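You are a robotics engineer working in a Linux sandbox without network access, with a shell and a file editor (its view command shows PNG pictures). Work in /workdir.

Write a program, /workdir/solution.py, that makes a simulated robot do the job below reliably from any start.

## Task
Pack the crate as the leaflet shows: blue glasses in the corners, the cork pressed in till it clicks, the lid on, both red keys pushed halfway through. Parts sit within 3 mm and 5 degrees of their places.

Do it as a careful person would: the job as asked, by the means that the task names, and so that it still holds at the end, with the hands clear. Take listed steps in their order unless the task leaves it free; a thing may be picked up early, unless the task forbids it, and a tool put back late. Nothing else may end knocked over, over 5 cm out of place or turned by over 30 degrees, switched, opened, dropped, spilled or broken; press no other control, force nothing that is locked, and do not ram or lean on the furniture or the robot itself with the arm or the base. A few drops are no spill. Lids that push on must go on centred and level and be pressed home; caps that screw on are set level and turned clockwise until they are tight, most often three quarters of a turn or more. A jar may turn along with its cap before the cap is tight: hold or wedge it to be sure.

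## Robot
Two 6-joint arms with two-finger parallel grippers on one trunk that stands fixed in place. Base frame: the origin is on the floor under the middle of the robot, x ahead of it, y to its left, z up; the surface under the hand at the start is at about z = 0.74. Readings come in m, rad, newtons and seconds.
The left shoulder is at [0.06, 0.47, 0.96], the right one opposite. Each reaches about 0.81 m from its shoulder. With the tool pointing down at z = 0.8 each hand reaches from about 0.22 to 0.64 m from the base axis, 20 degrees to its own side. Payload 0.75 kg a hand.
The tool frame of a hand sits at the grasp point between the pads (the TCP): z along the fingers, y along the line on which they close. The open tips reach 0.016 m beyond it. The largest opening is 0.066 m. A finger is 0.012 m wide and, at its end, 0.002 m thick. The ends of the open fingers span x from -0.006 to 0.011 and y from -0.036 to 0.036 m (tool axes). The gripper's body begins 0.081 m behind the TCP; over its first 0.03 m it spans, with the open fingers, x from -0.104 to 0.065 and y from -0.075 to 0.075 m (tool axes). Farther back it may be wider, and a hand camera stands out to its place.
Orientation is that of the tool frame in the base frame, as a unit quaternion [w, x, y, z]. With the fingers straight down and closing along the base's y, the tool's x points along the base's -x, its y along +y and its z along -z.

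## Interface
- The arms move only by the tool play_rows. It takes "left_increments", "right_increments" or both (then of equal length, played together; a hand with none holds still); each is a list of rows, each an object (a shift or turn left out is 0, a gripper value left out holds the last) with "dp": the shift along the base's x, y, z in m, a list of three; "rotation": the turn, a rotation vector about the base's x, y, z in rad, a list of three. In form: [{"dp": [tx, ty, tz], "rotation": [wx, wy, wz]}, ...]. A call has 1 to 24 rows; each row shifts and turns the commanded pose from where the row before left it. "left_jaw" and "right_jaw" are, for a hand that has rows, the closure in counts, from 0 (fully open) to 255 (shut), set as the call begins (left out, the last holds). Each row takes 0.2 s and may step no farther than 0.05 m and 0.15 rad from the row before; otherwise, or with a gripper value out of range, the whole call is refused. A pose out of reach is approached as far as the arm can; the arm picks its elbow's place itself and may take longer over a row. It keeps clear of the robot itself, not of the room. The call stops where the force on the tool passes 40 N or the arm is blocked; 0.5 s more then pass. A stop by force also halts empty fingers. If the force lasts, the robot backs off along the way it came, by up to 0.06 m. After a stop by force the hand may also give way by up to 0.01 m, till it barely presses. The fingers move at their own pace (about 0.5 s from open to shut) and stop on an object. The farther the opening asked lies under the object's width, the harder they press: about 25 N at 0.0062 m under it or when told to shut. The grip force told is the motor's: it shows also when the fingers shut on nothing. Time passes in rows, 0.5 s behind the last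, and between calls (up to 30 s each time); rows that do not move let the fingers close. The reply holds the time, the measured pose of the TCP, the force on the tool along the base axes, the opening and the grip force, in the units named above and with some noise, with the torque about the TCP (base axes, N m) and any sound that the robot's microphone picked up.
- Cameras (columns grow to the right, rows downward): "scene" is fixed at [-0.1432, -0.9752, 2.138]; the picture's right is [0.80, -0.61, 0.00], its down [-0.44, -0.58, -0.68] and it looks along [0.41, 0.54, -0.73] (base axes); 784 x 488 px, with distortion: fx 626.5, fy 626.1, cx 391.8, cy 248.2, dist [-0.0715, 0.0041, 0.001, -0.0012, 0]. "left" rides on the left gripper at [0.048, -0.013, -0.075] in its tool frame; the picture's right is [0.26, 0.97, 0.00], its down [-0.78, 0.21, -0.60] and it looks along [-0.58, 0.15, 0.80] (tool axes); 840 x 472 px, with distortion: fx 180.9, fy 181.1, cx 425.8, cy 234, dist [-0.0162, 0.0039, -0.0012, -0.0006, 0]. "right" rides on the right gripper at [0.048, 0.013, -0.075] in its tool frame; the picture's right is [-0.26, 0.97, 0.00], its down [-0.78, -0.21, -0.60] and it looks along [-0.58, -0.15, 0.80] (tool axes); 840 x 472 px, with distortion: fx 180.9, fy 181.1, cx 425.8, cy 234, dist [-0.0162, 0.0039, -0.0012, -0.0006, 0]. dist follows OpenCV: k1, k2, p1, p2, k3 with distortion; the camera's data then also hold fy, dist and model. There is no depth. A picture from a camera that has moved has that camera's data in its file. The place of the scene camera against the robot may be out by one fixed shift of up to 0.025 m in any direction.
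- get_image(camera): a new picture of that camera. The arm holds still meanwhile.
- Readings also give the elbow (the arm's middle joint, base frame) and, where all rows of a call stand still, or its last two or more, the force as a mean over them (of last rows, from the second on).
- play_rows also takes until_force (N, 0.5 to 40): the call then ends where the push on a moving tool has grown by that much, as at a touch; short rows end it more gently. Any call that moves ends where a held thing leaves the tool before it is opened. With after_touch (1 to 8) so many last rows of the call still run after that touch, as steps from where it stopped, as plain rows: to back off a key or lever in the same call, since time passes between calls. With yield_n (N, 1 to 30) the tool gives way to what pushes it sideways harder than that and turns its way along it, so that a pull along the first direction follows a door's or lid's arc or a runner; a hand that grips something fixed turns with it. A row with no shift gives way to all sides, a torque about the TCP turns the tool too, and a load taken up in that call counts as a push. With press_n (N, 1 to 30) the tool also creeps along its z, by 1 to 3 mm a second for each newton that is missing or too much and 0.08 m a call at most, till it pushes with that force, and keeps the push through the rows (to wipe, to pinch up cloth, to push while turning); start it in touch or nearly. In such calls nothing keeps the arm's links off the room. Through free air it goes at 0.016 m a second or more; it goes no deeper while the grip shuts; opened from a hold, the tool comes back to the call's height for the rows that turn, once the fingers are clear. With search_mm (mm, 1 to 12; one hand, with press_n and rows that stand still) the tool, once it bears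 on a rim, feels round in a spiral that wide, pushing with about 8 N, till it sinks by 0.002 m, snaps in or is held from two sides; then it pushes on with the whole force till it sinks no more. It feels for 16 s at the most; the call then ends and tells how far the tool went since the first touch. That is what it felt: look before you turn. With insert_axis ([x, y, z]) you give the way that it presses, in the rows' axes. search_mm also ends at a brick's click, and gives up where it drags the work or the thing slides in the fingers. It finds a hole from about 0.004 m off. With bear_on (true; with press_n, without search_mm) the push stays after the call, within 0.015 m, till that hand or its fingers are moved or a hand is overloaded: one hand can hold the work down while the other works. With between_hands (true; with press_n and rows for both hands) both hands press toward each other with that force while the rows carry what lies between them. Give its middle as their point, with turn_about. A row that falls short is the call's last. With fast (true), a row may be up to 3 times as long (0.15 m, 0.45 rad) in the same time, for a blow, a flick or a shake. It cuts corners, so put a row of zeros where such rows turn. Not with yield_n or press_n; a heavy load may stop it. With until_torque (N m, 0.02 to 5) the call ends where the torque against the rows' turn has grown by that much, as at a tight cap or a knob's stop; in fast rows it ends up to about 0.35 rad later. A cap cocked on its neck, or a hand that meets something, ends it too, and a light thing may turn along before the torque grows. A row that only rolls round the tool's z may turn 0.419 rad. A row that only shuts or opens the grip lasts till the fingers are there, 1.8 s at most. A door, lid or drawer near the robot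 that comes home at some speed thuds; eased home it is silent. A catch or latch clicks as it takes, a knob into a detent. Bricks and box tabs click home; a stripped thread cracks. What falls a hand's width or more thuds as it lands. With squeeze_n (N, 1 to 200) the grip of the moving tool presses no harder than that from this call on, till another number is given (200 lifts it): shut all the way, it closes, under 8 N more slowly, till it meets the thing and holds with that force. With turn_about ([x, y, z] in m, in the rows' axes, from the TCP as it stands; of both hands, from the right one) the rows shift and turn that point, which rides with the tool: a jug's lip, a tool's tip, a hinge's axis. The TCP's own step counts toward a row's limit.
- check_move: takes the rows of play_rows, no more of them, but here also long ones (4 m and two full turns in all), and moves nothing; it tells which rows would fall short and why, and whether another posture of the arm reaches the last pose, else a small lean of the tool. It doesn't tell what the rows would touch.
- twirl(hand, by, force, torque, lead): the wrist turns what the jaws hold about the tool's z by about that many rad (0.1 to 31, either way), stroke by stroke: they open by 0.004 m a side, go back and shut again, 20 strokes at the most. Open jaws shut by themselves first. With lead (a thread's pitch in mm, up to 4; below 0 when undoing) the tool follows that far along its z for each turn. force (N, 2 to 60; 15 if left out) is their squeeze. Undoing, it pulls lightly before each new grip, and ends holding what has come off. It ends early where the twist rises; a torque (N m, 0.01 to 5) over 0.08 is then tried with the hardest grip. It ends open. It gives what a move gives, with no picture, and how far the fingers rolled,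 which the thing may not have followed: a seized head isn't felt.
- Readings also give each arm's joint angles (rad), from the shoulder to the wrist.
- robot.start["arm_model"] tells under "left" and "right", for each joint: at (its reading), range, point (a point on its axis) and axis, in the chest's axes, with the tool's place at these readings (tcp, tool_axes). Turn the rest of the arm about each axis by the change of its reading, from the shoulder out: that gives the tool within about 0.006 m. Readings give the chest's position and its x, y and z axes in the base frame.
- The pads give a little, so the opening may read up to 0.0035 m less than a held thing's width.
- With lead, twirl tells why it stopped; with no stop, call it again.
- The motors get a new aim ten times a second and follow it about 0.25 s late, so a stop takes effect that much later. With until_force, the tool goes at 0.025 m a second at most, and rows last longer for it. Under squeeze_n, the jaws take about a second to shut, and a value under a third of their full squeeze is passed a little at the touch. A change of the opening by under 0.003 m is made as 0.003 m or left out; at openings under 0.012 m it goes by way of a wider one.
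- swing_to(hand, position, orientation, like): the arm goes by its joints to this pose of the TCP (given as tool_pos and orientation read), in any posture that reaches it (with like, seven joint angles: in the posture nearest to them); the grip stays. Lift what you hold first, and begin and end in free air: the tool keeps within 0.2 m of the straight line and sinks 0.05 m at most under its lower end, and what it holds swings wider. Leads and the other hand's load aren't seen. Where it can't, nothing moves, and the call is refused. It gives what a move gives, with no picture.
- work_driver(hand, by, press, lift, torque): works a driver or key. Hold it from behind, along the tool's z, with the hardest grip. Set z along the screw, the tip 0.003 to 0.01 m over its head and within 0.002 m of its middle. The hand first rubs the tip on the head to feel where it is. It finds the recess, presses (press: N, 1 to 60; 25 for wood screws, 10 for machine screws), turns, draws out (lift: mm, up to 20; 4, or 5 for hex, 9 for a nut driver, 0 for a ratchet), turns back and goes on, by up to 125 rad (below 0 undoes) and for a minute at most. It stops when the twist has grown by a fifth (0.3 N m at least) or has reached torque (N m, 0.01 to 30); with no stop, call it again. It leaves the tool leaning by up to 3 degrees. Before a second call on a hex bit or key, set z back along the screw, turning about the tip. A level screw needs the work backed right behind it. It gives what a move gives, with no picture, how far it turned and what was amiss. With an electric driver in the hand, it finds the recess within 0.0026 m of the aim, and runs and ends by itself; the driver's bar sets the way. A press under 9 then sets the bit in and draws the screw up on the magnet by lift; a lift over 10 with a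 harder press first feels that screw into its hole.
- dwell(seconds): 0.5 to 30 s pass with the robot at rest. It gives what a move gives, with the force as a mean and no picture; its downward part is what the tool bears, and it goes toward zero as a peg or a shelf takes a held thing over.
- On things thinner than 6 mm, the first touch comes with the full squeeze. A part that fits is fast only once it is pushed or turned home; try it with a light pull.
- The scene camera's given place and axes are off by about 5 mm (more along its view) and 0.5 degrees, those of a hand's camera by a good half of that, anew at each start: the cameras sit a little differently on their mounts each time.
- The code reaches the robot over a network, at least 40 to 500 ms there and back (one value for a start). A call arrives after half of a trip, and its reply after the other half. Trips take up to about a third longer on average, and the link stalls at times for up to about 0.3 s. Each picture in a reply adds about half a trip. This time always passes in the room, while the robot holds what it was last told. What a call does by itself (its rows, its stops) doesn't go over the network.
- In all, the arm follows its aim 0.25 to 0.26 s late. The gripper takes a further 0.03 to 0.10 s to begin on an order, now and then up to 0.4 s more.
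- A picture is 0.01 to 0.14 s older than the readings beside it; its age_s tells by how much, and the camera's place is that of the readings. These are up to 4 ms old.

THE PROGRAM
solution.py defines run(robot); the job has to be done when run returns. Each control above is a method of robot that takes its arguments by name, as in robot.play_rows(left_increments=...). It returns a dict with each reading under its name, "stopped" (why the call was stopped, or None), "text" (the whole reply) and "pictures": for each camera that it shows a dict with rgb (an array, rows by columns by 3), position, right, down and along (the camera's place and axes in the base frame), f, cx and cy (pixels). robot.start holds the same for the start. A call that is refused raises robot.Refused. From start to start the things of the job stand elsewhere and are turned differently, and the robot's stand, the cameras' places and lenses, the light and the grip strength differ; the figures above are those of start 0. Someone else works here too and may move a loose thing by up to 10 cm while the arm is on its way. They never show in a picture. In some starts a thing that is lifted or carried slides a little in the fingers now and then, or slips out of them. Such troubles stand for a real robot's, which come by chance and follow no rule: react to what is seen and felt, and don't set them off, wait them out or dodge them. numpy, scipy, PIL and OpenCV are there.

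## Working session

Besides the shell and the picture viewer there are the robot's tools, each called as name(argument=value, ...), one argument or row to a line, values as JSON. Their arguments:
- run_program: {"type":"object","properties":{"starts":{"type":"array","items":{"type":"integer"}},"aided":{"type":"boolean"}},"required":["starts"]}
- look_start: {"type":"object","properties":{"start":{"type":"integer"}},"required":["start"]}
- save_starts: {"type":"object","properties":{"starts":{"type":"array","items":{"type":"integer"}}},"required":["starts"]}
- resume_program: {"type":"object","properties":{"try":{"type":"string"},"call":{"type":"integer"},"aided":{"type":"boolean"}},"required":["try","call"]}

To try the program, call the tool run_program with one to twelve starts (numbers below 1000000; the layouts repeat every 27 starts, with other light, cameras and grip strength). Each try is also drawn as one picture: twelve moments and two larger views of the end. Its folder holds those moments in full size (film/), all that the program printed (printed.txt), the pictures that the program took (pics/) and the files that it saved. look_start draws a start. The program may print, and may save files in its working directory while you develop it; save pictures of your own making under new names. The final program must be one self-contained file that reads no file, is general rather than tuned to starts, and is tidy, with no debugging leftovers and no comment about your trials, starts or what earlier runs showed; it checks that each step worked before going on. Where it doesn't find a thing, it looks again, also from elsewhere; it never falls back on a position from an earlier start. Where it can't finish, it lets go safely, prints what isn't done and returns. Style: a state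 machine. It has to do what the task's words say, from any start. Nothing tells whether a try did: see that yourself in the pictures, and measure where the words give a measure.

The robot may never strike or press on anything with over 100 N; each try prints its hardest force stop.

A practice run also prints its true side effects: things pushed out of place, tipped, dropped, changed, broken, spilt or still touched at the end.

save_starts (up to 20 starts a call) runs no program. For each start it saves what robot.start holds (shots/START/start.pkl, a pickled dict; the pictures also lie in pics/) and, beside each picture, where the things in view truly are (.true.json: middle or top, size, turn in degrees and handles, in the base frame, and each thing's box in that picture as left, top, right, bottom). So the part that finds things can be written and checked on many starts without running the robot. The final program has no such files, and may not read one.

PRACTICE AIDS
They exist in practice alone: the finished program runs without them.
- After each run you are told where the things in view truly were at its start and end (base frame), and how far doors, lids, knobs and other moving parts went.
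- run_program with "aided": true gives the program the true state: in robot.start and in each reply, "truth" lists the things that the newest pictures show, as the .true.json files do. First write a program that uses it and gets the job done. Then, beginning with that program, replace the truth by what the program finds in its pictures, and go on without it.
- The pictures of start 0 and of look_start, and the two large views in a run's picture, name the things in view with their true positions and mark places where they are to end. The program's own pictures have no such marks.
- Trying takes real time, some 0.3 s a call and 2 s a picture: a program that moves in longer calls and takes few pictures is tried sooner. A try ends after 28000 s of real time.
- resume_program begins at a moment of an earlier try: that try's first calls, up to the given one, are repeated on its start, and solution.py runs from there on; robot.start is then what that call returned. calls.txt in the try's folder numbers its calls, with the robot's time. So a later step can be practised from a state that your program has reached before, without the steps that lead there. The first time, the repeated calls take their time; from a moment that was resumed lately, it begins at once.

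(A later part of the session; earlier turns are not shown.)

```bash
cd /workdir; cat src/g_world.py
```

```text
# ---------------------------------------------------------------- what stands on the table

WOOD, BROWN = Tint(29, 14, 0.27, 0.12), Tint(19, 18, 0.14, 0.08)
RED, GREEN, BLUE, ORANGE = Tint(3, 11, 0.38, 0.15), Tint(130, 22, 0.3, 0.1), Tint(228, 22, 0.25, 0.15), Tint(22, 14, 0.42, 0.25)


def resting(shape, degrees):
    """The pose in which a shape, tipped about its y axis, touches a level top with its middle over the origin."""
    pose = frame(rotation=about_y(degrees * DEG))
    return shifted(pose, -apply(pose, shape.middle) * (1, 1, 0) - apply(pose, shape.vertices)[:, 2].min() * EZ)


def is_tipped(pose):
    return bool(tilt_of(pose) > 25 * DEG)


def nearest_alike(kind, pose, like):
    """Of the poses that fill a place, the one turned most nearly like another."""
    angle = yaw_of(inverse(pose) @ like)
    return pose @ flat(0, 0, 0, angle - wrap(angle, kind.period) if kind.period else angle)


def squared(kind, pose):
    """Of the poses that look the same, one that is upright or tipped about its y axis."""
    if kind.shape is KEY and pose[2, 2] < 0:
        pose = pose @ frame(rotation=about_y(np.pi))
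    downward = frame(rotation=about_y(np.pi / 2 if pose[2, 2] > -0.9 else np.pi))
    return nearest_alike(kind, pose, downward) if is_tipped(pose) else pose


class Kind:
    """A sort of thing. `period` is the turn after which it looks the same, 0 if round; `tips` are the tilts at which it can lie.

    `proof` is the least support of its edges, and the least share of its tint, at which it counts as found.
    `doubles` are the turns about its middle by which a fit may be wrong and still look nearly right.
    """

    def __init__(self, name, shape, tint, period, tips=(), wobble=0.7 * DEG, proof=(0.41, 0), tight=False, doubles=((180, 0, 0),)):
        self.name, self.shape, self.tint, self.period = name, shape, tint, period
        self.wobble, self.proof, self.tight = wobble, proof, tight
        self.spread = np.array([7 * MM, 7 * MM, 2.5 * MM, wobble, wobble, 6 * DEG if period else 0.1 * DEG])
        self.rests = [resting(shape, degrees) for degrees in (0, *tips)]
        self.doubles = [frame(shape.middle, turn(np.array(degrees) * DEG)) @ frame(-shape.middle) for degrees in doubles]

    def guesses(self, pose):
        return [pose] + [squared(self, pose @ double) for double in self.doubles]


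class Kinds:
    crate = Kind("crate", CRATE, WOOD, np.pi, doubles=[(0, 0, 90)])
    rack = Kind("rack", RACK, WOOD, 2 * np.pi, doubles=[(0, 0, 90), (0, 0, 180), (0, 0, -90)])
    stand = Kind("stand", STAND, None, 2 * np.pi)
    tray = Kind("tray", TRAY, None, np.pi)
    leaflet = Kind("leaflet", LEAFLET, None, 2 * np.pi)
    slots_up = Kind("divider with its slots up", SLOTS_UP, None, np.pi, [45, 90], 2 * DEG, (0.64, 0), tight=True)
    slots_down = Kind("divider with its slots down", SLOTS_DOWN, None, np.pi, [45, 90], 2 * DEG, (0.64, 0), tight=True)
    flask = Kind("flask", FLASK, GREEN, 0, [90], 8 * DEG)
    corked = Kind("corked flask", CORKED, GREEN, 0, [90], 4 * DEG)
    cork = Kind("cork", CORK, BROWN, 0, [61, 90], 4 * DEG, (0.57, 0.7))
    blue = Kind("blue glass", GLASS, BLUE, 0, [87.4])
    orange = Kind("orange glass", GLASS, ORANGE, 0, [87.4])
    lid = Kind("lid", LID, WOOD, np.pi, proof=(0.58, 0), tight=True, doubles=[(0, 0, 90)])
    key = Kind("key", KEY, RED, np.pi, [90], 7 * DEG, (0.56, 0.88), doubles=[(0, 90, 0)])


Part = namedtuple("Part", "shape pose")


class Thing:
    """One thing, at a pose relative to what carries it: an arm, another thing or the room."""

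    def __init__(self, kind, local, parent=None):
        self.kind, self.shape, self.local, self.parent = kind, kind.shape, local, parent
        self.grasp = None  # how it was last taken
        self.place = None  # the place in the crate that it fills

    @property
    def pose(self):
        return self.local if self.parent is None else self.parent.pose @ self.local

    @property
    def middle(self):
        return apply(self.pose, self.shape.middle)

    @property
    def tight(self):
        """Whether it sits in the slots of another thing."""
        return self.kind.tight and isinstance(self.parent, Thing) and tilt_of(self.local) < 6 * DEG

    def put(self, pose, parent=None):
        self.local, self.parent = pose if parent is None else inverse(parent.pose) @ pose, parent


def gap(shape, pose, other, other_pose, most):
    """The distance between two shapes, up to `most`."""
    between = inverse(pose) @ other_pose
    if size(apply(between, other.middle) - shape.middle) < shape.radius + other.radius + most:
        for solid, points in ((shape, apply(between, other.wire)), (other, apply(inverse(between), shape.wire))):
            points = points[((points > solid.low - most) & (points < solid.high + most)).all(1)]
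            if len(points):
                most = min(most, solid.distance(points).min())
    return most


def foot(shape, pose):
    """The height of a shape's lowest point."""
    return apply(pose, shape.vertices)[:, 2].min()


def shown(view, shape, pose, others):
    """The share of a shape that a view shows."""
    return view.shows(apply(inverse(view.pose) @ pose, shape.cloud[0]), in_view(view, others)).mean()


def in_view(view, things):
    """Things as shapes with poses in a camera's axes."""
    back = inverse(view.pose)
    return [(thing.shape, back @ thing.pose) for thing in things]


def paleness(view, seen, others):
    """From -1 to 1, whether a cork's plug looks paler than its head, as it should; 0 where one of them is hidden."""
    lights = []
    for part, cover in ((CORK_PLUG, CORK_HEAD), (CORK_HEAD, CORK_PLUG)):
        points = apply(seen, part.cloud[0])
        points = points[view.shows(points, [*others, (cover, seen)])]
        if len(points) < 8:
            return 0.0
        lights.append(view.sample(view.project(points)[None]).mean())
    return np.clip((lights[0] / (lights[1] + 1e-3) - 1.8) / 0.3, -1, 1)


def novelty(view, shape, seen, others):
    """The share of a shape's edges that a view shows, leaving out those that other shapes account for."""
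    trace = Trace(view, shape, seen, others, 3.0)
    if trace.count < 3:
        return 0.0
    trace.search(seen, 2)
    weights = trace.pull(np.zeros(trace.count), 0.8)[1]
    for other, pose in others:
        known = Trace(view, other, pose, others, 2.0) if gap(shape, seen, other, pose, 0.1) < 0.1 else None
        if known and known.count:
            known.locate(pose)
            apart = trace.origin[:, None] - known.origin
            along = (abs((apart * known.normal).sum(2)) < 1.5) & (abs(trace.tangent @ known.tangent.T) > 0.9)
            weights[(along & (np.linalg.norm(apart, axis=2) < 3)).any(1)] = 0
    return weights.sum() / trace.weight.sum()


Match = namedtuple("Match", "pose support tint count views paleness")


def merit(match):
    return match.support * min(match.tint + 0.3, 1) + 0.25 * match.paleness


class Chart(Picture):
    """The table seen from straight above, pieced together from views."""

    CELL, CORNER, CELLS = 3 * MM, np.array([0.15, -0.66]), (250, 440)

    def __init__(self, views, level=TABLE + 16 * MM):
        self.level, self.places = level, self.CORNER + self.CELL * np.moveaxis(np.indices(self.CELLS), 0, -1)
        points = np.dstack([self.places, np.full(self.CELLS, level)]).reshape(-1, 3)
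        colour, total = np.full((len(points), 3), 5e-7), np.full(len(points), 1e-6)
        for view in views:
            seen = apply(inverse(view.pose), points)
            weight = ((view.pose[2, 3] - level) / (seen * seen).sum(1)) ** 4
            good = weight > 0.5
            good[good] = np.concatenate([view.shows(some) for some in np.array_split(seen[good], 8)])
            colour += (weight * good)[:, None] * view.sample(view.project(seen).reshape(*self.CELLS, 2)).reshape(-1, 3)
            total += weight * good
        super().__init__((colour / total[:, None]).reshape(*self.CELLS, 3).astype(np.float32))

    def footprint(self, points, middle, cells):
        """The outline of points, filled, in a picture whose corner lies at `middle` less half its size."""
        image = np.zeros(cells, np.uint8)
        corners = ((points[:, :2] - middle) / self.CELL + np.array(cells) // 2)[:, ::-1]
        cv2.fillConvexPoly(image, cv2.convexHull((corners * 16).round().astype(np.int32)), 255, cv2.LINE_AA, 4)
        return image.astype(np.float32) / 255

    def seeds(self, kind, rest, taken, count, over=()):
        """Poses at which the chart has the kind's tint and outline: away from the taken things, and over some others."""
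        yaws = np.arange(0, np.pi if is_tipped(rest) else kind.period + 1e-9, 10 * DEG)
        free = np.ones(self.CELLS, np.float32)
        for thing in (*taken, *over):
            covered = self.footprint(apply(thing.pose, thing.shape.vertices), self.places[self.CELLS[0] // 2, self.CELLS[1] // 2], self.CELLS)
            free *= covered if thing in over else 1 - covered
        stain, grain, scores = self.stain(kind.tint or WOOD) * free, self.grain(0.7) * free[..., None], []
        for yaw in yaws:
            inner = self.footprint(apply(flat(0, 0, 0, yaw) @ rest, kind.shape.vertices), 0, [2 * int(kind.shape.radius / self.CELL) + 13] * 2)
            outer = cv2.dilate(inner, np.ones((9, 9))) - cv2.dilate(inner, np.ones((3, 3)))
            rim = Picture(np.dstack([inner] * 3)).grain(0.7)
            rim = rim / np.linalg.norm(rim, axis=2).sum()
            scores.append(cv2.filter2D(stain, -1, inner / inner.sum() - 0.6 * outer / outer.sum())
                          + sum(cv2.filter2D(grain[..., k], -1, 1.5 * rim[..., k]) for k in range(2)))
        scores, seeds = np.array(scores), []
        while len(seeds) < count and scores.max() > 0.3:
            k, row, column = np.unravel_index(scores.argmax(), scores.shape)
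            seeds.append(flat(*self.places[row, column], yaw=yaws[k]) @ rest)
            near = np.linalg.norm(self.places - self.places[row, column], axis=2) < 0.8 * kind.shape.radius
            scores[:, near] = 0
        return seeds


class World:
    """The things that have been found."""

    def __init__(self):
        self.things = [Thing(Kinds.stand, flat(0, 0))]

    def all(self, *kinds):
        return [thing for thing in self.things if thing.kind in kinds]

    def one(self, kind):
        return next(iter(self.all(kind)), None)

    def add(self, kind, pose, parent=None):
        self.things.append(Thing(kind, pose, parent))
        return self.things[-1]

    def apart_from(self, *things):
        return [thing for thing in self.things if thing not in things]

    def load(self, arm):
        return next((thing for thing in self.things if thing.parent is arm), None)

    def missing(self, places):
        """How many things of each kind have yet to be found for these places, the largest kinds first."""
        kinds = sorted({place.kind for place in places}, key=lambda kind: (-kind.shape.radius, kind.name))
        counts = {kind: sum(place.kind is kind for place in places) - sum(not thing.place for thing in self.all(kind)) for kind in kinds}
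        return {kind: count for kind, count in counts.items() if count > 0}

    def under(self, point):
        """The crate or the rack, if a point lies over it."""
        return next((base for base in self.all(Kinds.crate, Kinds.rack) if (abs(apply(inverse(base.pose), point)[:2]) < base.shape.high[:2]).all()), None)

    def whole(self, thing, without=None):
        """A thing and those that sit tightly in it, and a kind for what they make together."""
        group = [thing] + [other for other in self.things if other.parent is thing and other.tight and other is not without]
        kind = copy(thing.kind)
        if group[1:]:
            kind.shape = joined([(thing.shape, np.eye(4))] + [(other.shape, other.local) for other in group[1:]])
        return group, kind

    def match(self, kind, pose, views, spread, others, most=4):
        """Fits a thing near a pose to the views that show it best."""
        centre = frame(apply(pose, kind.shape.middle))
        sights = []
        for view in views:
            back, share = inverse(view.pose), shown(view, kind.shape, pose, others)
            if share > 0.15:
                sight = view, kind.shape, back @ centre, inverse(centre) @ pose, in_view(view, others)
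                sights.append((share / size(centre[:3, 3] - view.pose[:3, 3]) ** 2, sight))
        sights = [sight for _, sight in sorted(sights, key=lambda entry: -entry[0])[:most]]
        if not sights:
            return Match(pose, 0.0, 0.0, 0, [], 0.0)
        fit = refit(sights, 1.5 * spread, hunt(sights, spread, kind.tint, 300)[[0, 6]], (4, 2.5, 2))
        pose = centre @ nudge(fit.x) @ inverse(centre) @ pose
        tint, sights = 1.0, [(view, outer @ nudge(fit.x) @ inner, around) for view, _, outer, inner, around in sights]
        if kind.tint:
            patches = [(Patch(view, kind.shape, kind.tint, seen, around), seen) for view, seen, around in sights]
            tint = np.average([patch.means(seen[None])[0][0] for patch, seen in patches], weights=[patch.share + 1e-6 for patch, _ in patches])
        pale = paleness(*sights[0]) if kind.shape is CORK and is_tipped(pose) else 0.0
        return Match(pose, fit.support, tint, fit.count, [view for view, _, _ in sights], pale)

    def is_new(self, kind, match):
        """Whether a match rests on something without cutting into it, and is not made up of the edges of known things."""
        space = min([foot(kind.shape, match.pose) - TABLE] + [gap(kind.shape, match.pose, other.shape, other.pose, 0.02) for other in self.things])
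        shares = (novelty(view, kind.shape, inverse(view.pose) @ match.pose, in_view(view, self.things)) for view in match.views[:2])
        return -6 * MM < space < 10 * MM and np.mean(list(shares)) > max(0.85 * kind.proof[0], 0.42)

    def candidates(self, kind, chart, views, count, others, rough=False):
        """Matches of an upright kind apart from other things, best first. Rough views are uncalibrated, and used singly."""
        big, most, matches = kind.shape.radius > 0.05, 1 if rough else 4, []
        taken = [thing for thing in others if (big or thing.kind not in (Kinds.rack, Kinds.tray)) and not isinstance(thing.parent, Arm)]
        spread = kind.spread + rough * np.array([6 * MM, 6 * MM, 5 * MM, 2.5 * DEG, 2.5 * DEG, 0])
        for seed in chart.seeds(kind, kind.rests[0], taken, count) if kind.tint else ():
            seed[2, 3] += TRAY_FLOOR * MM * (kind.shape is GLASS) + BOARD * MM * (not big and bool(self.under(seed[:3, 3])))
            matches += [self.match(kind, guess, views, spread, others, most) for guess in (kind.guesses(seed) if kind.period else [seed])]
        for factor in (1, 0.5) if matches and big else ():
            matches += [self.match(kind, guess, views, factor * spread, others, most) for guess in kind.guesses(max(matches, key=merit).pose)]
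        return sorted(matches, key=merit, reverse=True)

    def fallen(self, kind, chart, views, count):
        """Matches of a kind that lies anyhow, at about the chart's level, and shows well."""
        ground, matches = chart.level - 16 * MM, []
        taken = [thing for thing in self.things if thing.kind is kind or foot(thing.shape, thing.pose) < chart.level < thing.middle[2] - 4 * MM]
        for rest in kind.rests:
            for seed in chart.seeds(kind, rest, taken, count, self.all(Kinds.crate) if ground > TABLE + MM else ()):
                seed[2, 3] += ground - TABLE + 4 * MM
                for guess in [seed, seed @ inverse(rest) @ flat(0, 0, 0, np.pi) @ rest] if is_tipped(rest) else kind.guesses(seed):
                    match = self.match(kind, guess, views, np.repeat([8 * MM, 12 * DEG], 3), self.things)
                    matches.append(self.match(kind, match.pose, views, np.repeat([3 * MM, 4 * DEG], 3), self.things))
        return [match for match in matches if match.count > 90 and match.tint > 0.7
                and max(shown(view, kind.shape, match.pose, self.things) for view in match.views) > 0.6]
```

```bash
cd /workdir; cat src/h_plan.py
```

```text
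# ---------------------------------------------------------------- grasps and plans

CRUISE = TABLE + 0.13
Grasp = namedtuple("Grasp", "pose held width opening cost edgewise", defaults=[False])
Place = namedtuple("Place", "kind pose entry")
Plan = namedtuple("Plan", "cost arm thing grasp goal place")


def grasps_at(points, headings, leans, width, opening, cost=0.0, twist=0.0, base=np.eye(4)):
    """Tool poses in a thing's axes, and its pose in the tool's once the fingers have shut and turned it by `twist`.

    Lengths are in millimetres and angles in degrees.
    """
    def tool(point, heading, lean):
        axes = pointing(heading * DEG, lean * DEG)
        return base @ frame(np.array(point) * MM - axes @ PAD, axes)

    return [Grasp(tool(point, heading + twist, lean), inverse(tool(point, heading, lean)), width * MM, opening * MM, cost + ((lean - 5) / 25) ** 2)
            for point, heading, lean in product(points, headings, leans)]


def grasps_of(thing):
    """The ways to hold a thing for its place, deep in the fingers if there is room."""
    kind, all_round = thing.kind, range(0, 360, 15)
    if kind is Kinds.key:
        return grasps_at([(0, -17, 0), (0, 17, 0)], (90, -90), range(-20, 50, 10), 12, 30) if thing.pose[2, 2] > 0.7 else []
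    if kind is Kinds.crate:
        return grasps_at([(-85.5, 0, 44), (85.5, 0, 44)], (90, -90), range(0, 45, 5), 9, 28)
    if kind is Kinds.rack:
        return grasps_at([(x, 0, 17) for x in RACK_SLOTS], (90, -90), range(0, 35, 10), 16, 28)
    if kind is Kinds.lid:
        return [grasp for twist, along in product(range(-36, 37, 12), (-10, 0, 10))
                for grasp in grasps_at([(along, 0, 23)], (0, 180), range(0, 54, 4), 18, 40 + abs(twist) / 2, (twist / 15) ** 2 + abs(along) / 4, twist)]
    if kind in (Kinds.flask, Kinds.corked):
        return grasps_at([(0, 0, 52.5)], all_round, range(0, 25, 10), 24.8, 44)
    if kind is Kinds.cork:
        return grasps_at([(0, 0, 15)], all_round, range(0, 25, 10), 24.8, 42)
    if kind.shape is GLASS:
        return [grasp for height, opening, cost in ((50, 56, 0), (58, 56, 3), (58, 49, 5))
                for grasp in grasps_at([(0, 0, height)], all_round, range(0, 45, 10), 40.5, opening, cost)]
    return [grasp for height, cost in ((25, 0), (30, 2)) for grasp in grasps_at([(0, 0, height)], (90, -90), range(-20, 45, 10), 3, 20, cost)]


def rough_grasps_of(thing):
    """The ways to hold a thing from above however it lies; they serve to move it somewhere handier, or to turn it over."""
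    kind, tilt, leans = thing.kind, np.arctan2(-thing.pose[2, 0], thing.pose[2, 2]), range(-45, 55, 5)
    if kind is Kinds.key:
        upright = thing.pose[2, 2] > 0.7
        base = np.eye(4) if upright else frame(rotation=about_y(-np.pi / 2))
        grasps = grasps_at([(0, 0, 2)], (0, 180), leans, 54, 66, 0.5, base=base)
        for twist in range(-45, 46, 15):
            grasps += grasps_at([(0, 0, 0)], (90, -90), range(0, 55, 5), 12 if upright else 16, 32 + abs(twist) / 3, (twist / 25) ** 2, twist, base)
        return grasps
    if not is_tipped(thing.pose) or kind is Kinds.lid:
        return grasps_at([(0, 0, 15)], range(0, 360, 15), range(0, 45, 10), 24.8, 42) if kind is Kinds.cork else grasps_of(thing)
    if kind.period:
        base = frame(kind.shape.middle, about_y(-np.pi / 2))
        return [grasp._replace(edgewise=True) for along, lean in product((-44, 44), range(0, 45, 10))
                for grasp in grasps_at([(0, along, 2 + 5 * np.sin(lean * DEG))], (90, -90), [lean], 42, 56, lean / 8, base=base)]
    girths = ([(24, 38, 0.3), (36, 39, 0), (48, 40, 0.3), (58, 41, 1)] if kind.shape is GLASS
              else [(14, 24.8, 0)] if kind is Kinds.cork else [(24, 46.6, 0), (52, 24.8, 2)])
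    return [grasp for (height, width, cost), (spare, tight) in product(girths, ((15, 0), (7, 2)))
            for grasp in grasps_at([(0, 0, 0)], (0, 180), leans, width, width + spare, cost + tight, base=frame(height * MM * EZ, about_y(-tilt)))]


def places_in_crate():
    """What goes where, in the leaflet's order. `entry` leads from a place to where the part comes free."""
    def place(kind, x, y, z, entry, yaw=0.0):
        return Place(kind, flat(x * MM, y * MM, z * MM, yaw), np.array(entry) * MM)

    over_walls = (0, 0, WALL_TOP - FLOOR)
    return [*(place(Kinds.slots_up, a * PITCH / 2, 0, FLOOR, over_walls) for a in (1, -1)),
            *(place(Kinds.slots_down, 0, a * PITCH / 2, FLOOR, over_walls, np.pi / 2) for a in (-1, 1)),
            place(Kinds.flask, 0, 0, FLOOR, over_walls),
            place(Kinds.cork, 0, 0, FLOOR + CORK_SEAT, (0, 0, 8)),
            *(place(Kinds.blue, a * PITCH, b * PITCH, FLOOR, over_walls) for b, a in product((1, -1), repeat=2)),
            *(place(Kinds.orange, a * PITCH, b * PITCH, FLOOR, over_walls) for a, b in ((0, 1), (1, 0), (0, -1), (-1, 0))),
            place(Kinds.lid, 0, 0, POST_SHOULDER, (0, 0, POST_TOP - POST_SHOULDER)),
            *(place(Kinds.key, 0, a * TENON, LID_TOP + 8, (0, -a * 35, 0)) for a in (-1, 1))]


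def alike(kind, pose):
    """The poses in which a thing fills the same place."""
    return [pose @ flat(0, 0, 0, yaw) for yaw in np.arange(0, 2 * np.pi - 1e-6, kind.period or 15 * DEG)]


def clearance(tool, opening, things, level=TABLE, most=8 * MM):
    """The room round a hand. Its body must keep farther off than its fingers."""
    for shape, spare in ((fingers(round(opening / MM)), 0), (HAND_BODY, 6 * MM)):
        most = min(most, foot(shape, tool) - level - 2 * spare + 2 * MM)
        for thing in things:
            if most > 0:
                most = gap(shape, tool, thing.shape, thing.pose, most + spare) - spare
    return most


def upward(tool):
    """The way up that keeps a thing midway between the fingers."""
    return unit(EZ - tool[2, 1] * tool[:3, 1])


def hand_at(pose, opening):
    return [Part(fingers(round(opening / MM)), pose), Part(HAND_BODY, pose)]


def release_opening(grasp, place):
    """How far the fingers open to let go; in the crate there is little room."""
    return max(grasp.width + 7 * MM, 14 * MM) if place else grasp.opening


class Planner:
    """Picks the arm and the grasp by which a thing gets to one of several poses with the most ease and room."""

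    def __init__(self, arms, world):
        self.arms, self.world = arms, world
        self.shunned = []  # arms and tool poses with which a grasp has failed

    def station(self, arm, tool, opening, offsets, things, level=TABLE):
        """The cost of being at a pose and at some offsets from it."""
        poses = [shifted(tool, offset) for offset in ((0, 0, 0), *offsets)]
        strain = max(arm.strain(pose) for pose in poses)
        room = min(clearance(pose, opening, things, level) for pose in poses) if np.isfinite(strain) else 0
        return strain + (8 * MM / room - 1) if room > 1.2 * MM else np.inf

    def pick(self, arm, thing, grasp):
        """The cost of getting the fingers round a thing. As a last resort they may roll a toppled neighbour aside."""
        tool = thing.pose @ grasp.pose
        if gap(HAND_BODY, tool, thing.shape, thing.pose, 4 * MM) < 4 * MM:
            return np.inf
        others, turned = self.world.apart_from(thing), tool @ grasp.held
        jostles = size(difference(turned, thing.pose)[3:]) > DEG and any(
            gap(thing.shape, turned, other.shape, other.pose, 2 * MM) < 2 * MM for other in others if other is not thing.parent)
        firm = [other for other in others if other.kind.period or not is_tipped(other.pose)]
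        holder = hand_at(thing.parent.pose, thing.parent.opening) if thing.parent in self.arms else []
        level, above = min(foot(thing.shape, thing.pose), TABLE), [0.03 * upward(tool)]
        cost = self.station(arm, tool, grasp.opening, above, others + holder, level)
        if np.isinf(cost) and firm != others and clearance(shifted(tool, 9 * MM * EZ), grasp.opening, others, level) > 0:
            cost = 10 + self.station(arm, tool, grasp.opening, above, firm + holder, level)
        return cost + 4 * jostles

    def plan(self, thing, goals, grasps, place=None):
        """The best plan, or None. `goals` are pairs of a pose and its own cost. A held thing is taken over only with the grasps given."""
        options = [(0, 0, arm, thing.grasp._replace(held=thing.local)) for arm in self.arms if thing.parent is arm]
        for arm, grasp in product([arm for arm in self.arms if not self.world.load(arm)], grasps):
            tool = thing.pose @ grasp.pose
            cost = grasp.cost + sum(2 for other, pose in self.shunned if other is arm and size(difference(pose, tool)[3:]) < 25 * DEG)
            options.append((cost + arm.strain(tool), cost, arm, grasp))
        others = [other for other in self.world.apart_from(thing) if other.parent is not thing]
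        entry = self.world.one(Kinds.crate).pose[:3, :3] @ place.entry if place else np.zeros(3)
        way_in = [entry + 0.025 * EZ, entry] + [entry / 3, entry * 2 / 3] * bool(size(entry) > 2 * entry[2])
        best, known, poses = Plan(np.inf, *[None] * 5), {}, np.reshape([goal for goal, _ in goals], (-1, 4, 4))
        for bound, cost, arm, grasp in sorted(options, key=lambda option: option[0]):
            if bound >= best.cost:
                break
            ends, opening = poses @ inverse(grasp.held), release_opening(grasp, place)
            sound = np.flatnonzero((ends[:, 2, 2] < -0.4) & (abs(ends[:, 2, 1]) < np.where(poses[:, 2, 3] > CRUISE, 0.8, 0.3)))
            if len(sound) and thing.parent is not arm:
                cost += self.pick(arm, thing, grasp)
            for end, (goal, extra) in ((ends[k], goals[k]) for k in sound):
                if cost + extra < best.cost:
                    key = (arm, opening, (end.round(3) + 0.0).tobytes())
                    if key not in known:
                        known[key] = self.station(arm, end, opening, way_in, others)
                    if cost + extra + known[key] < best.cost:
                        best = Plan(cost + extra + known[key], arm, thing, grasp, goal, place)
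        return best if best.arm else None


# ---------------------------------------------------------------- getting about


class Pilot:
    """Moves the hands over the things on the table, and takes pictures."""

    def __init__(self, arms, world):
        self.arms, self.world = arms, world

    def other(self, arm):
        return self.arms[self.arms[0] is arm]

    def parts(self, arm, pose):
        """The hand and its load as shapes, with the tool at a pose."""
        load = self.world.load(arm)
        return hand_at(pose, arm.opening) + ([Part(load.shape, pose @ load.local)] if load else [])

    def lowest(self, arm, pose):
        """The lowest point of the hand and its load, which may hang a little askew."""
        load = self.world.load(arm)
        heights = [foot(*part) for part in self.parts(arm, pose)]
        return min(*heights, heights[-1] - 0.1 * load.shape.radius if load else np.inf)

    def room(self, arm, pose, most):
        """The distance from a hand and its load to the other hand and the leaflet."""
        other = self.other(arm)
        around = self.parts(other, other.pose) + [(thing.shape, thing.pose) for thing in self.world.all(Kinds.leaflet)]
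        return min(gap(*part, *obstacle, most) for part in self.parts(arm, pose) for obstacle in around)

    def raised(self, arm, pose, reach=0.596):
        """A pose lifted clear of everything on the table, and drawn in where that takes it out of reach."""
        pose = shifted(pose, max(CRUISE - self.lowest(arm, pose), 0) * EZ)
        outward = unit((apply(pose, -WRIST * EZ) - arm.shoulder) * (1, 1, 0))
        return shifted(pose, -1.1 * max(arm.stretch(pose) - reach, 0) * outward)

    def rise(self, arm):
        pose = self.raised(arm, arm.pose)
        if pose[2, 3] > arm.pose[2, 3] + 8 * MM:
            arm.line(pose, 0.02)

    def route(self, arm, goal):
        """The readings on a way over to above the goal, and the room that it leaves."""
        start, goal, routes = arm.pose, self.raised(arm, goal), []
        for via in ([], [start], [goal], [start, goal]):
            stops = [arm.solve(pose, 0.605) for pose in [self.raised(arm, pose, 0.48) for pose in via] + [goal]]
            if any(joints is None for joints in stops):
                continue
            path = [joints for a, b in zip([arm.joints] + stops, stops) for joints in arm.sweep(a, b)]
            lifted = [arm.solve(self.raised(arm, arm.pose_at(joints), 0.6), 0.605) for joints in path]
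            path = [old if new is None or size(new - old) > 0.5 else new for old, new in zip(path, lifted)]
            routes.append((min(self.room(arm, arm.pose_at(joints), 25 * MM) for joints in path), path))
            if routes[-1][0] >= min(self.room(arm, start, 25 * MM), self.room(arm, goal, 25 * MM)) - 1 * MM:
                break
        return max(routes, key=lambda route: route[0], default=(0, None))

    def travel(self, arm, goal, insist=True):
        """Goes up, and over to above the goal; the other hand makes way if need be."""
        self.rise(arm)
        if arm.calls > 25:
            arm.swing(arm.joints)
        room, path = self.route(arm, goal)
        if room < 10 * MM and insist:
            self.park(self.other(arm), False)
            room, path = self.route(arm, goal)
        if room <= 0:
            raise Trouble(f"there is no free way for the {arm.hand} hand")
        arm.follow(path)

    def home(self, arm):
        """The pose in which a hand waits; a load stays about level."""
        lean = min(np.arccos(-arm.pose[2, 2]), 40 * DEG) if self.world.load(arm) else 10 * DEG
        return frame((0.39 + 0.1 * np.sin(lean - 10 * DEG), 0.45 * arm.side, 0.98), pointing(0, lean))

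    def park(self, arm, insist=True):
        if size(difference(self.home(arm), arm.pose)[:3]) > 0.03:
            self.travel(arm, self.home(arm), insist)

    def viewpoint(self, arm, target, distance, turned=0.0, roll=0.0, aside=0.0):
        """A pose from which the camera sees a point, as steeply and from as near that distance as may be."""
        best = None
        for lean, factor, extra in product(np.arange(10, 55, 5) * DEG, (1, 1.13, 1.27, 1.42, 1.6), (0, -0.3, 0.3)):
            axes = pointing(arm.heading(target) + turned + extra, lean, roll)
            pose = frame(target - axes @ (arm.mount[:3, 3] + factor * distance * unit(np.array([-0.1, np.tan(aside), 1]))), axes)
            cost = lean / (15 * DEG) + 6 * (factor - 1) + 2 * abs(extra) + 0.5 * arm.strain(pose)
            if cost < (best[0] if best else np.inf) and self.lowest(arm, pose) > CRUISE and self.room(arm, pose, 0.03) >= 0.03:
                best = cost, pose

    def post(self, arm, thing, tools):
        """Takes an idle hand to where it best sees what the other one holds at the first of some poses."""
        worker, view = self.other(arm), copy(arm.view)
        busy = [part for tool in tools for part in self.parts(worker, tool)]
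        pose = tools[0] @ thing.local
        target = apply(pose, thing.shape.middle)
        hiding = busy[:2] + [(other.shape, other.pose) for other in self.world.things if size(other.middle - target) < 0.15 and other is not thing]
        view.screens = [(fingers(round(arm.opening / MM)), inverse(arm.mount))]
        own = unit(target - apply(tools[0], worker.mount[:3, 3]))

        def worth(tool):
            strain, back = arm.strain(tool), inverse(tool @ arm.mount)
            if strain > 3 or (abs(view.project(apply(back, target)) - view.centre + (0, 100)) > (330, 110)).any():
                return 0
            count = Trace(view, thing.shape, back @ pose, [(shape, back @ at) for shape, at in hiding], 4.0).count
            return count * (1.1 - (own @ unit(target - inverse(back)[:3, 3])) ** 2) / (1 + 0.1 * strain)

        options = [(1.4 * worth(arm.pose), arm.pose)]
        for bearing, distance, aside, lean in product(np.arange(-150, 151, 20) * DEG, (0.17, 0.21, 0.25, 0.29), (-1, 0, 1), (15 * DEG, 40 * DEG)):
            bearing += arm.heading(target)
            axes = pointing(bearing + aside * 50 * DEG, lean)
            tool = self.raised(arm, frame(target - distance * about_z(bearing)[:, 0] - axes @ arm.mount[:3, 3], axes))
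            options.append((worth(tool), tool))
        for value, tool in sorted(options, key=lambda option: -option[0]):
            if value > 0 and min(gap(*part, *obstacle, 0.035) for part in self.parts(arm, tool) for obstacle in busy) >= 0.035:
                if tool is options[0][1]:
                    return True
                room, path = self.route(arm, tool)
                if room >= 20 * MM:
                    arm.follow(path)
                    return True
        return False

    def look(self, arm):
        view, other = arm.look(), self.other(arm)
        view.screens += [(shape, inverse(view.pose) @ pose) for shape, pose in self.parts(other, other.pose)[:2]]
        return view

    def look_at(self, arm, target, distance, *angles):
        """A list of one view of a point, or of none if no pose gives one."""
        self.park(self.other(arm))
        pose = self.viewpoint(arm, np.array(target), distance, *angles)
        if pose is None:
            return []
        self.travel(arm, pose)
        return [self.look(arm)]
```

```bash
cd /workdir; cat src/i_scout.py
```

```text
# ---------------------------------------------------------------- finding things

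OUTLOOKS = ((0.6, 0.38), (0.33, 0.34), (0.33, 0.06), (0.55, 0.05))
RACKED = [(kind, frame((x * MM, 0, BOARD * MM))) for kind, x in zip([Kinds.slots_up] * 2 + [Kinds.slots_down] * 2, RACK_SLOTS)]


def note(*words):
    print(*words)


def levelled(pose):
    return flat(*pose[:2, 3], TABLE, yaw_of(pose))


def settled(pose):
    """The pose turned so that the axis which is most nearly plumb is plumb."""
    axis = pose[:3, abs(pose[2, :3]).argmax()]
    return stepped(pose, np.r_[0, 0, 0, np.arccos(min(abs(axis[2]), 1)) * unit(np.cross(axis * axis[2], EZ))])


class Scout:
    """Calibrates the arms, finds the things and keeps their poses up to date."""

    def __init__(self, pilot):
        self.pilot, self.arms, self.world = pilot, pilot.arms, pilot.world
        self.calibration = None

    def look_over(self, arm, turned=0.0):
        """Views of an arm's half of the table."""
        return [view for x, y in OUTLOOKS for view in self.pilot.look_at(arm, (x, y * arm.side, TABLE), 0.28, turned * arm.side)]

    def look_round(self, arm, point, turned):
        """Views of the table round a point."""
        if size((point - arm.shoulder)[:2]) > 0.72:
            return []
        target = np.array([*point[:2], TABLE]) + 0.05 * about_z(arm.heading(point))[:, 0]
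        return [view for aside in (-30 * DEG, 30 * DEG) for view in self.pilot.look_at(arm, target, 0.28, turned + aside)]

    # -- calibration

    def survey(self, turned):
        """Measures both arms' errors against the crate, and enters the crate, the rack and the leaflet. Gives the views."""
        self.world.things, self.calibration, views = self.world.all(Kinds.stand), Calibration(self.arms), []
        for arm in self.arms:
            own = self.look_over(arm, turned)
            measure_mount(arm, own)
            own = [arm.place_view(view, view.joints, view.opening) for view in own]
            matches = self.world.candidates(Kinds.crate, Chart(own, TABLE + 23 * MM), own, 3, (), rough=True)
            note("crate", arm.hand, np.array([m.support * 100 for m in matches]))
            if not matches or matches[0].support < 0.6:
                raise Trouble("the crate is not in sight")
            pose, view = matches[0].pose, matches[0].views[0]
            if not self.calibration.landmarks:
                self.calibration.landmarks.append(nearest_alike(Kinds.crate, levelled(pose), np.eye(4)))
            self.sight(view, nearest_alike(Kinds.crate, pose, self.calibration.landmarks[0]), 0.3)
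            tour = self.tour(arm, ((35, -30, 0), (35, 60, 20), (-35, 30, 0), (-35, -70, -20)))
            if len(tour) < 2:
                raise Trouble("the crate has been moved")
            views += own + tour
        if not (self.tour(self.arms[0], ((0, 0, 0),)) or self.tour(self.arms[0], ((20, 30, 0),))):
            raise Trouble("the crate has been moved")
        views = [view.arm.place_view(view, view.joints, view.opening) for view in views]
        self.world.add(Kinds.crate, self.calibration.landmarks[0])
        rack = self.world.add(Kinds.rack, flat(0, 0))
        for kind, slot in RACKED:
            self.world.add(kind, slot, rack)
        if not self.refind(rack, views):
            raise Trouble("the rack is not in sight")
        self.find_leaflet(views)
        return views

    def sight(self, view, pose, doubt):
        """Adds a view of the crate near a pose to the calibration, if it shows there."""
        seen, root, fit = self.calibration.locate(view, CRATE, pose, doubt * np.r_[[5 * MM] * 3, [1.5 * DEG] * 3])
        note("sight", round(fit.support, 2), fit.x[:3] / MM, fit.x[3:] / DEG)
        if fit.support > 0.64:
            self.calibration.add(view, seen, root)
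        return fit.support > 0.64

    def tour(self, arm, angles):
        """Sights the crate from several sides; gives the views that showed it."""
        views = []
        for angle in angles:
            pose = self.calibration.landmarks[-1]
            views += [view for view in self.pilot.look_at(arm, pose[:3, 3] + 0.04 * EZ, 0.22, *np.array(angle) * DEG) if self.sight(view, pose, 1.0)]
        return views

    def recalibrate(self, crate):
        """Refines the arms' errors with the empty crate at a new place."""
        self.calibration.landmarks.append(crate.pose)
        for arm in self.arms:
            self.tour(arm, ((0, 0, 0), (30, 50, 0)))
        crate.put(self.calibration.landmarks[-1])

    # -- searching

    def find_leaflet(self, views):
        spread = np.array([25 * MM, 35 * MM, 1 * MM, 0.2 * DEG, 1 * DEG, 4 * DEG])
        x, y = self.world.one(Kinds.crate).pose[:2, 3]
        matches = [self.world.match(Kinds.leaflet, flat(x + 0.2, y + aside), views, spread, self.world.things, 6) for aside in (-0.1, 0, 0.07, 0.14, 0.21)]
        match = max(matches, key=merit)
        note("leaflet", round(match.support, 2), match.pose[:3, 3] / MM)
        if match.support > 0.5:
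            self.world.add(Kinds.leaflet, match.pose)

    def find_tray(self):
        """Enters the tray, if the glasses stand in two rows of four."""
        points = np.array([thing.middle[:2] for thing in self.world.all(Kinds.blue, Kinds.orange)], np.float32)
        if len(points) > 5:
            middle, sides, angle = cv2.minAreaRect(points)
            if size(np.sort(sides) - (0.066, 0.198)) < 0.02:
                self.world.add(Kinds.tray, flat(*middle, yaw=(angle + 90 * (sides[0] > sides[1])) * DEG))

    def refind(self, thing, views):
        """Searches the views for the crate or the rack, with what sits in it."""
        group, kind = self.world.whole(thing)
        others = [other for other in self.world.apart_from(thing) if other.parent is not thing]
        level = 16 if thing.kind is Kinds.rack else LID_TOP if group[-1].kind is Kinds.lid else WALL_TOP
        matches = self.world.candidates(kind, Chart(views, TABLE + level * MM), views, 3, others)
        note("refind", kind.name, np.array([m.support * 100 for m in matches[:5]]), matches and matches[0].pose[:3, 3] / MM)
        if matches and matches[0].support > 0.56:
            thing.put(nearest_alike(kind, levelled(matches[0].pose), thing.pose))
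            return True
        return False

    def enter(self, kind, places, matches, expected=False):
        """Enters things of a kind where the matches are convincing, as long as the places lack some."""
        for match in sorted(matches, key=merit, reverse=True):
            middle = apply(match.pose, kind.shape.middle)
            known = [thing for thing in self.world.things if thing.kind not in (Kinds.rack, Kinds.tray)]
            if (kind in self.world.missing(places) and match.support > kind.proof[0] and match.tint > max(kind.proof[1], 0.3 if match.support > 0.6 else 0.55)
                    and all(thing.shape.distance(apply(inverse(thing.pose), [middle]))[0] > 3 * MM for thing in known)
                    and (expected or self.world.is_new(kind, match))):
                self.world.add(kind, match.pose).put(squared(kind, match.pose), self.world.under(middle))
                note("found", kind.name, round(match.support, 2), round(match.tint, 2), middle / MM, round(tilt_of(match.pose) / DEG))

    def take_stock(self, views):
        """Checks the things that the views should show; forgets those that have gone, and finds the crate and the rack anew."""
        def in_sight(thing):
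            others = self.world.apart_from(*self.world.whole(thing)[0])
            return any(size(thing.middle - view.pose[:3, 3]) < 0.36 and shown(view, thing.shape, thing.pose, others) > 0.4 for view in views)

        loose = [thing for thing in self.world.apart_from(*self.world.all(Kinds.stand, Kinds.tray, Kinds.leaflet)) if not (thing.place or thing.tight or thing.parent in self.arms)]
        gone = [thing for thing in loose if in_sight(thing) and not self.track(thing, views, 1.5)]
        self.world.things = [thing for thing in self.world.things if thing not in gone or thing.kind in (Kinds.crate, Kinds.rack)]
        for thing in self.world.all(Kinds.crate, Kinds.rack):
            if thing in gone:
                self.refind(thing, views)

    def find_missing(self, places, views):
        """Looks for a thing for each place that has none yet."""
        chart, crate, rack = Chart(views), self.world.one(Kinds.crate), self.world.one(Kinds.rack)
        for kind, count in self.world.missing(places).items():
            hints = [crate.pose @ places[0].pose] * (places[0].kind is kind) + [rack.pose @ slot for other, slot in RACKED if other is kind]
            self.enter(kind, places, [self.world.match(kind, hint, views, kind.spread, self.world.things) for hint in hints], expected=True)
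            if kind in self.world.missing(places):
                self.enter(kind, places, self.world.candidates(kind, chart, views, count + 3, self.world.things))
        if not self.world.all(Kinds.tray):
            self.find_tray()

    def find_fallen(self, places, views):
        """Looks for missing things in any pose: on the table, and on top of the crate."""
        top = LID_TOP if any(lid.place for lid in self.world.all(Kinds.lid)) else WALL_TOP
        charts = [Chart(views, TABLE + (ground + 16) * MM) for ground in (0, top) if self.world.missing(places)]
        for kind, count in self.world.missing(places).items():
            self.enter(kind, places, [match for chart in charts for match in self.world.fallen(kind, chart, views, count + 3)])

    # -- measuring

    def track(self, thing, views, doubt=1.0):
        """Brings a thing's pose up to date; tells whether it is still there."""
        thing = thing.parent if thing.tight else thing
        group, kind = self.world.whole(thing)
        tipped = is_tipped(thing.pose)
        turns = [4 * DEG] * 3 if tipped else [kind.wobble / 2] * 2 + [2 * DEG if kind.period else 0.1 * DEG]
        spread = doubt * np.array([3.5 * MM, 3.5 * MM, (2.5 if tipped else 1.5) * MM, *turns])
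        unsure = tipped or kind.rests[1:] and thing.parent is not self.world.one(Kinds.crate)
        matches = [self.world.match(kind, pose, views, spread, self.world.apart_from(*group)) for pose in (kind.guesses(thing.pose) if unsure else [thing.pose])]
        match = max(matches, key=lambda match: merit(match) + 0.03 * (match is matches[0]))
        step = difference(match.pose, thing.pose)
        note("  track", kind.name, *[round(m.support, 2) for m in matches], "tint", round(match.tint, 2), match.count, step[:3] / MM, step[3:] / DEG)
        if match.support < (0.56 if kind.shape.radius > 0.05 else 0.42) or match.tint < (0.2 if match.support > 0.55 else 0.45):
            return False
        pose = squared(kind, match.pose)
        lies_flat = thing.kind is Kinds.key and size(difference(settled(pose), pose)[3:]) < 5 * DEG
        thing.put(settled(pose) if lies_flat else pose, thing.parent)
        return True

    def compare(self, thing, views, pivot, spread):
        """Fits a thing and the crate at once. Gives the crate's pose as the first view has it, or None if the thing does not show."""
        crate = self.world.one(Kinds.crate)
        group, whole = self.world.whole(crate, thing)
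        loose = [other for other in self.world.apart_from(thing, *group) if other.parent is crate]
        centre, pose = frame(crate.middle), thing.pose
        shift = np.array([2 * MM, 2 * MM, 1.5 * MM, 0.4 * DEG, 0.4 * DEG, 0.7 * DEG])
        hiding, about = [in_view(view, loose) for view in views], inverse(centre) @ crate.pose

        def poses(x):
            return pivot @ nudge(x[:6]) @ inverse(pivot) @ pose, centre @ nudge(x[6:12]) @ about

        def scene(x):
            mine, its = poses(x)
            parts = []
            for k, view in enumerate(views):
                back = inverse(centre @ nudge(x[12:] * k) @ inverse(centre) @ view.pose)
                a, b = (thing.shape, back @ mine), (whole.shape, back @ its)
                parts += [(view, *a, [b] + hiding[k]), (view, *b, [a] + hiding[k])]
            return parts

        start = np.zeros(18)
        first = scene(start)
        mine = [(view, shape, seen @ inverse(pose) @ pivot, inverse(pivot) @ pose, others) for view, shape, seen, others in first[::2]]
        its = [(view, shape, seen @ inverse(about), about, others) for view, shape, seen, others in first[1::2]]
        starts = [np.r_[a, b, np.zeros(6)] for a, b in zip(hunt(mine, spread, thing.kind.tint, 300)[[0, 6]], hunt(its, shift, None, 200)[[0, 4]])]
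        spreads = np.r_[1.5 * spread, 1.5 * shift, shift]
        fit = max((Fit(scene, spreads, x).refine((3, 2)) for x in starts + [start]), key=lambda fit: sum(fit.supports)).refine((2,))
        counts = np.array([trace.count for trace in fit.traces]).reshape(-1, 2) + 1e-6
        supports = (np.reshape(fit.supports, (-1, 2)) * counts).sum(0) / counts.sum(0)
        note("  compare", *["%d/%d" % (100 * s, t.count) for s, t in zip(fit.supports, fit.traces)], *(fit.x.reshape(3, 6) / np.repeat([MM, DEG], 3)))
        if supports[1] < 0.52:
            raise Trouble("the crate is not where it was")
        if supports[0] < 0.5:
            return None
        found, seen = poses(fit.x)
        crate.put(levelled(seen))
        thing.put(found if thing.parent in self.arms else crate.pose @ inverse(seen) @ found, thing.parent)
        return seen
```

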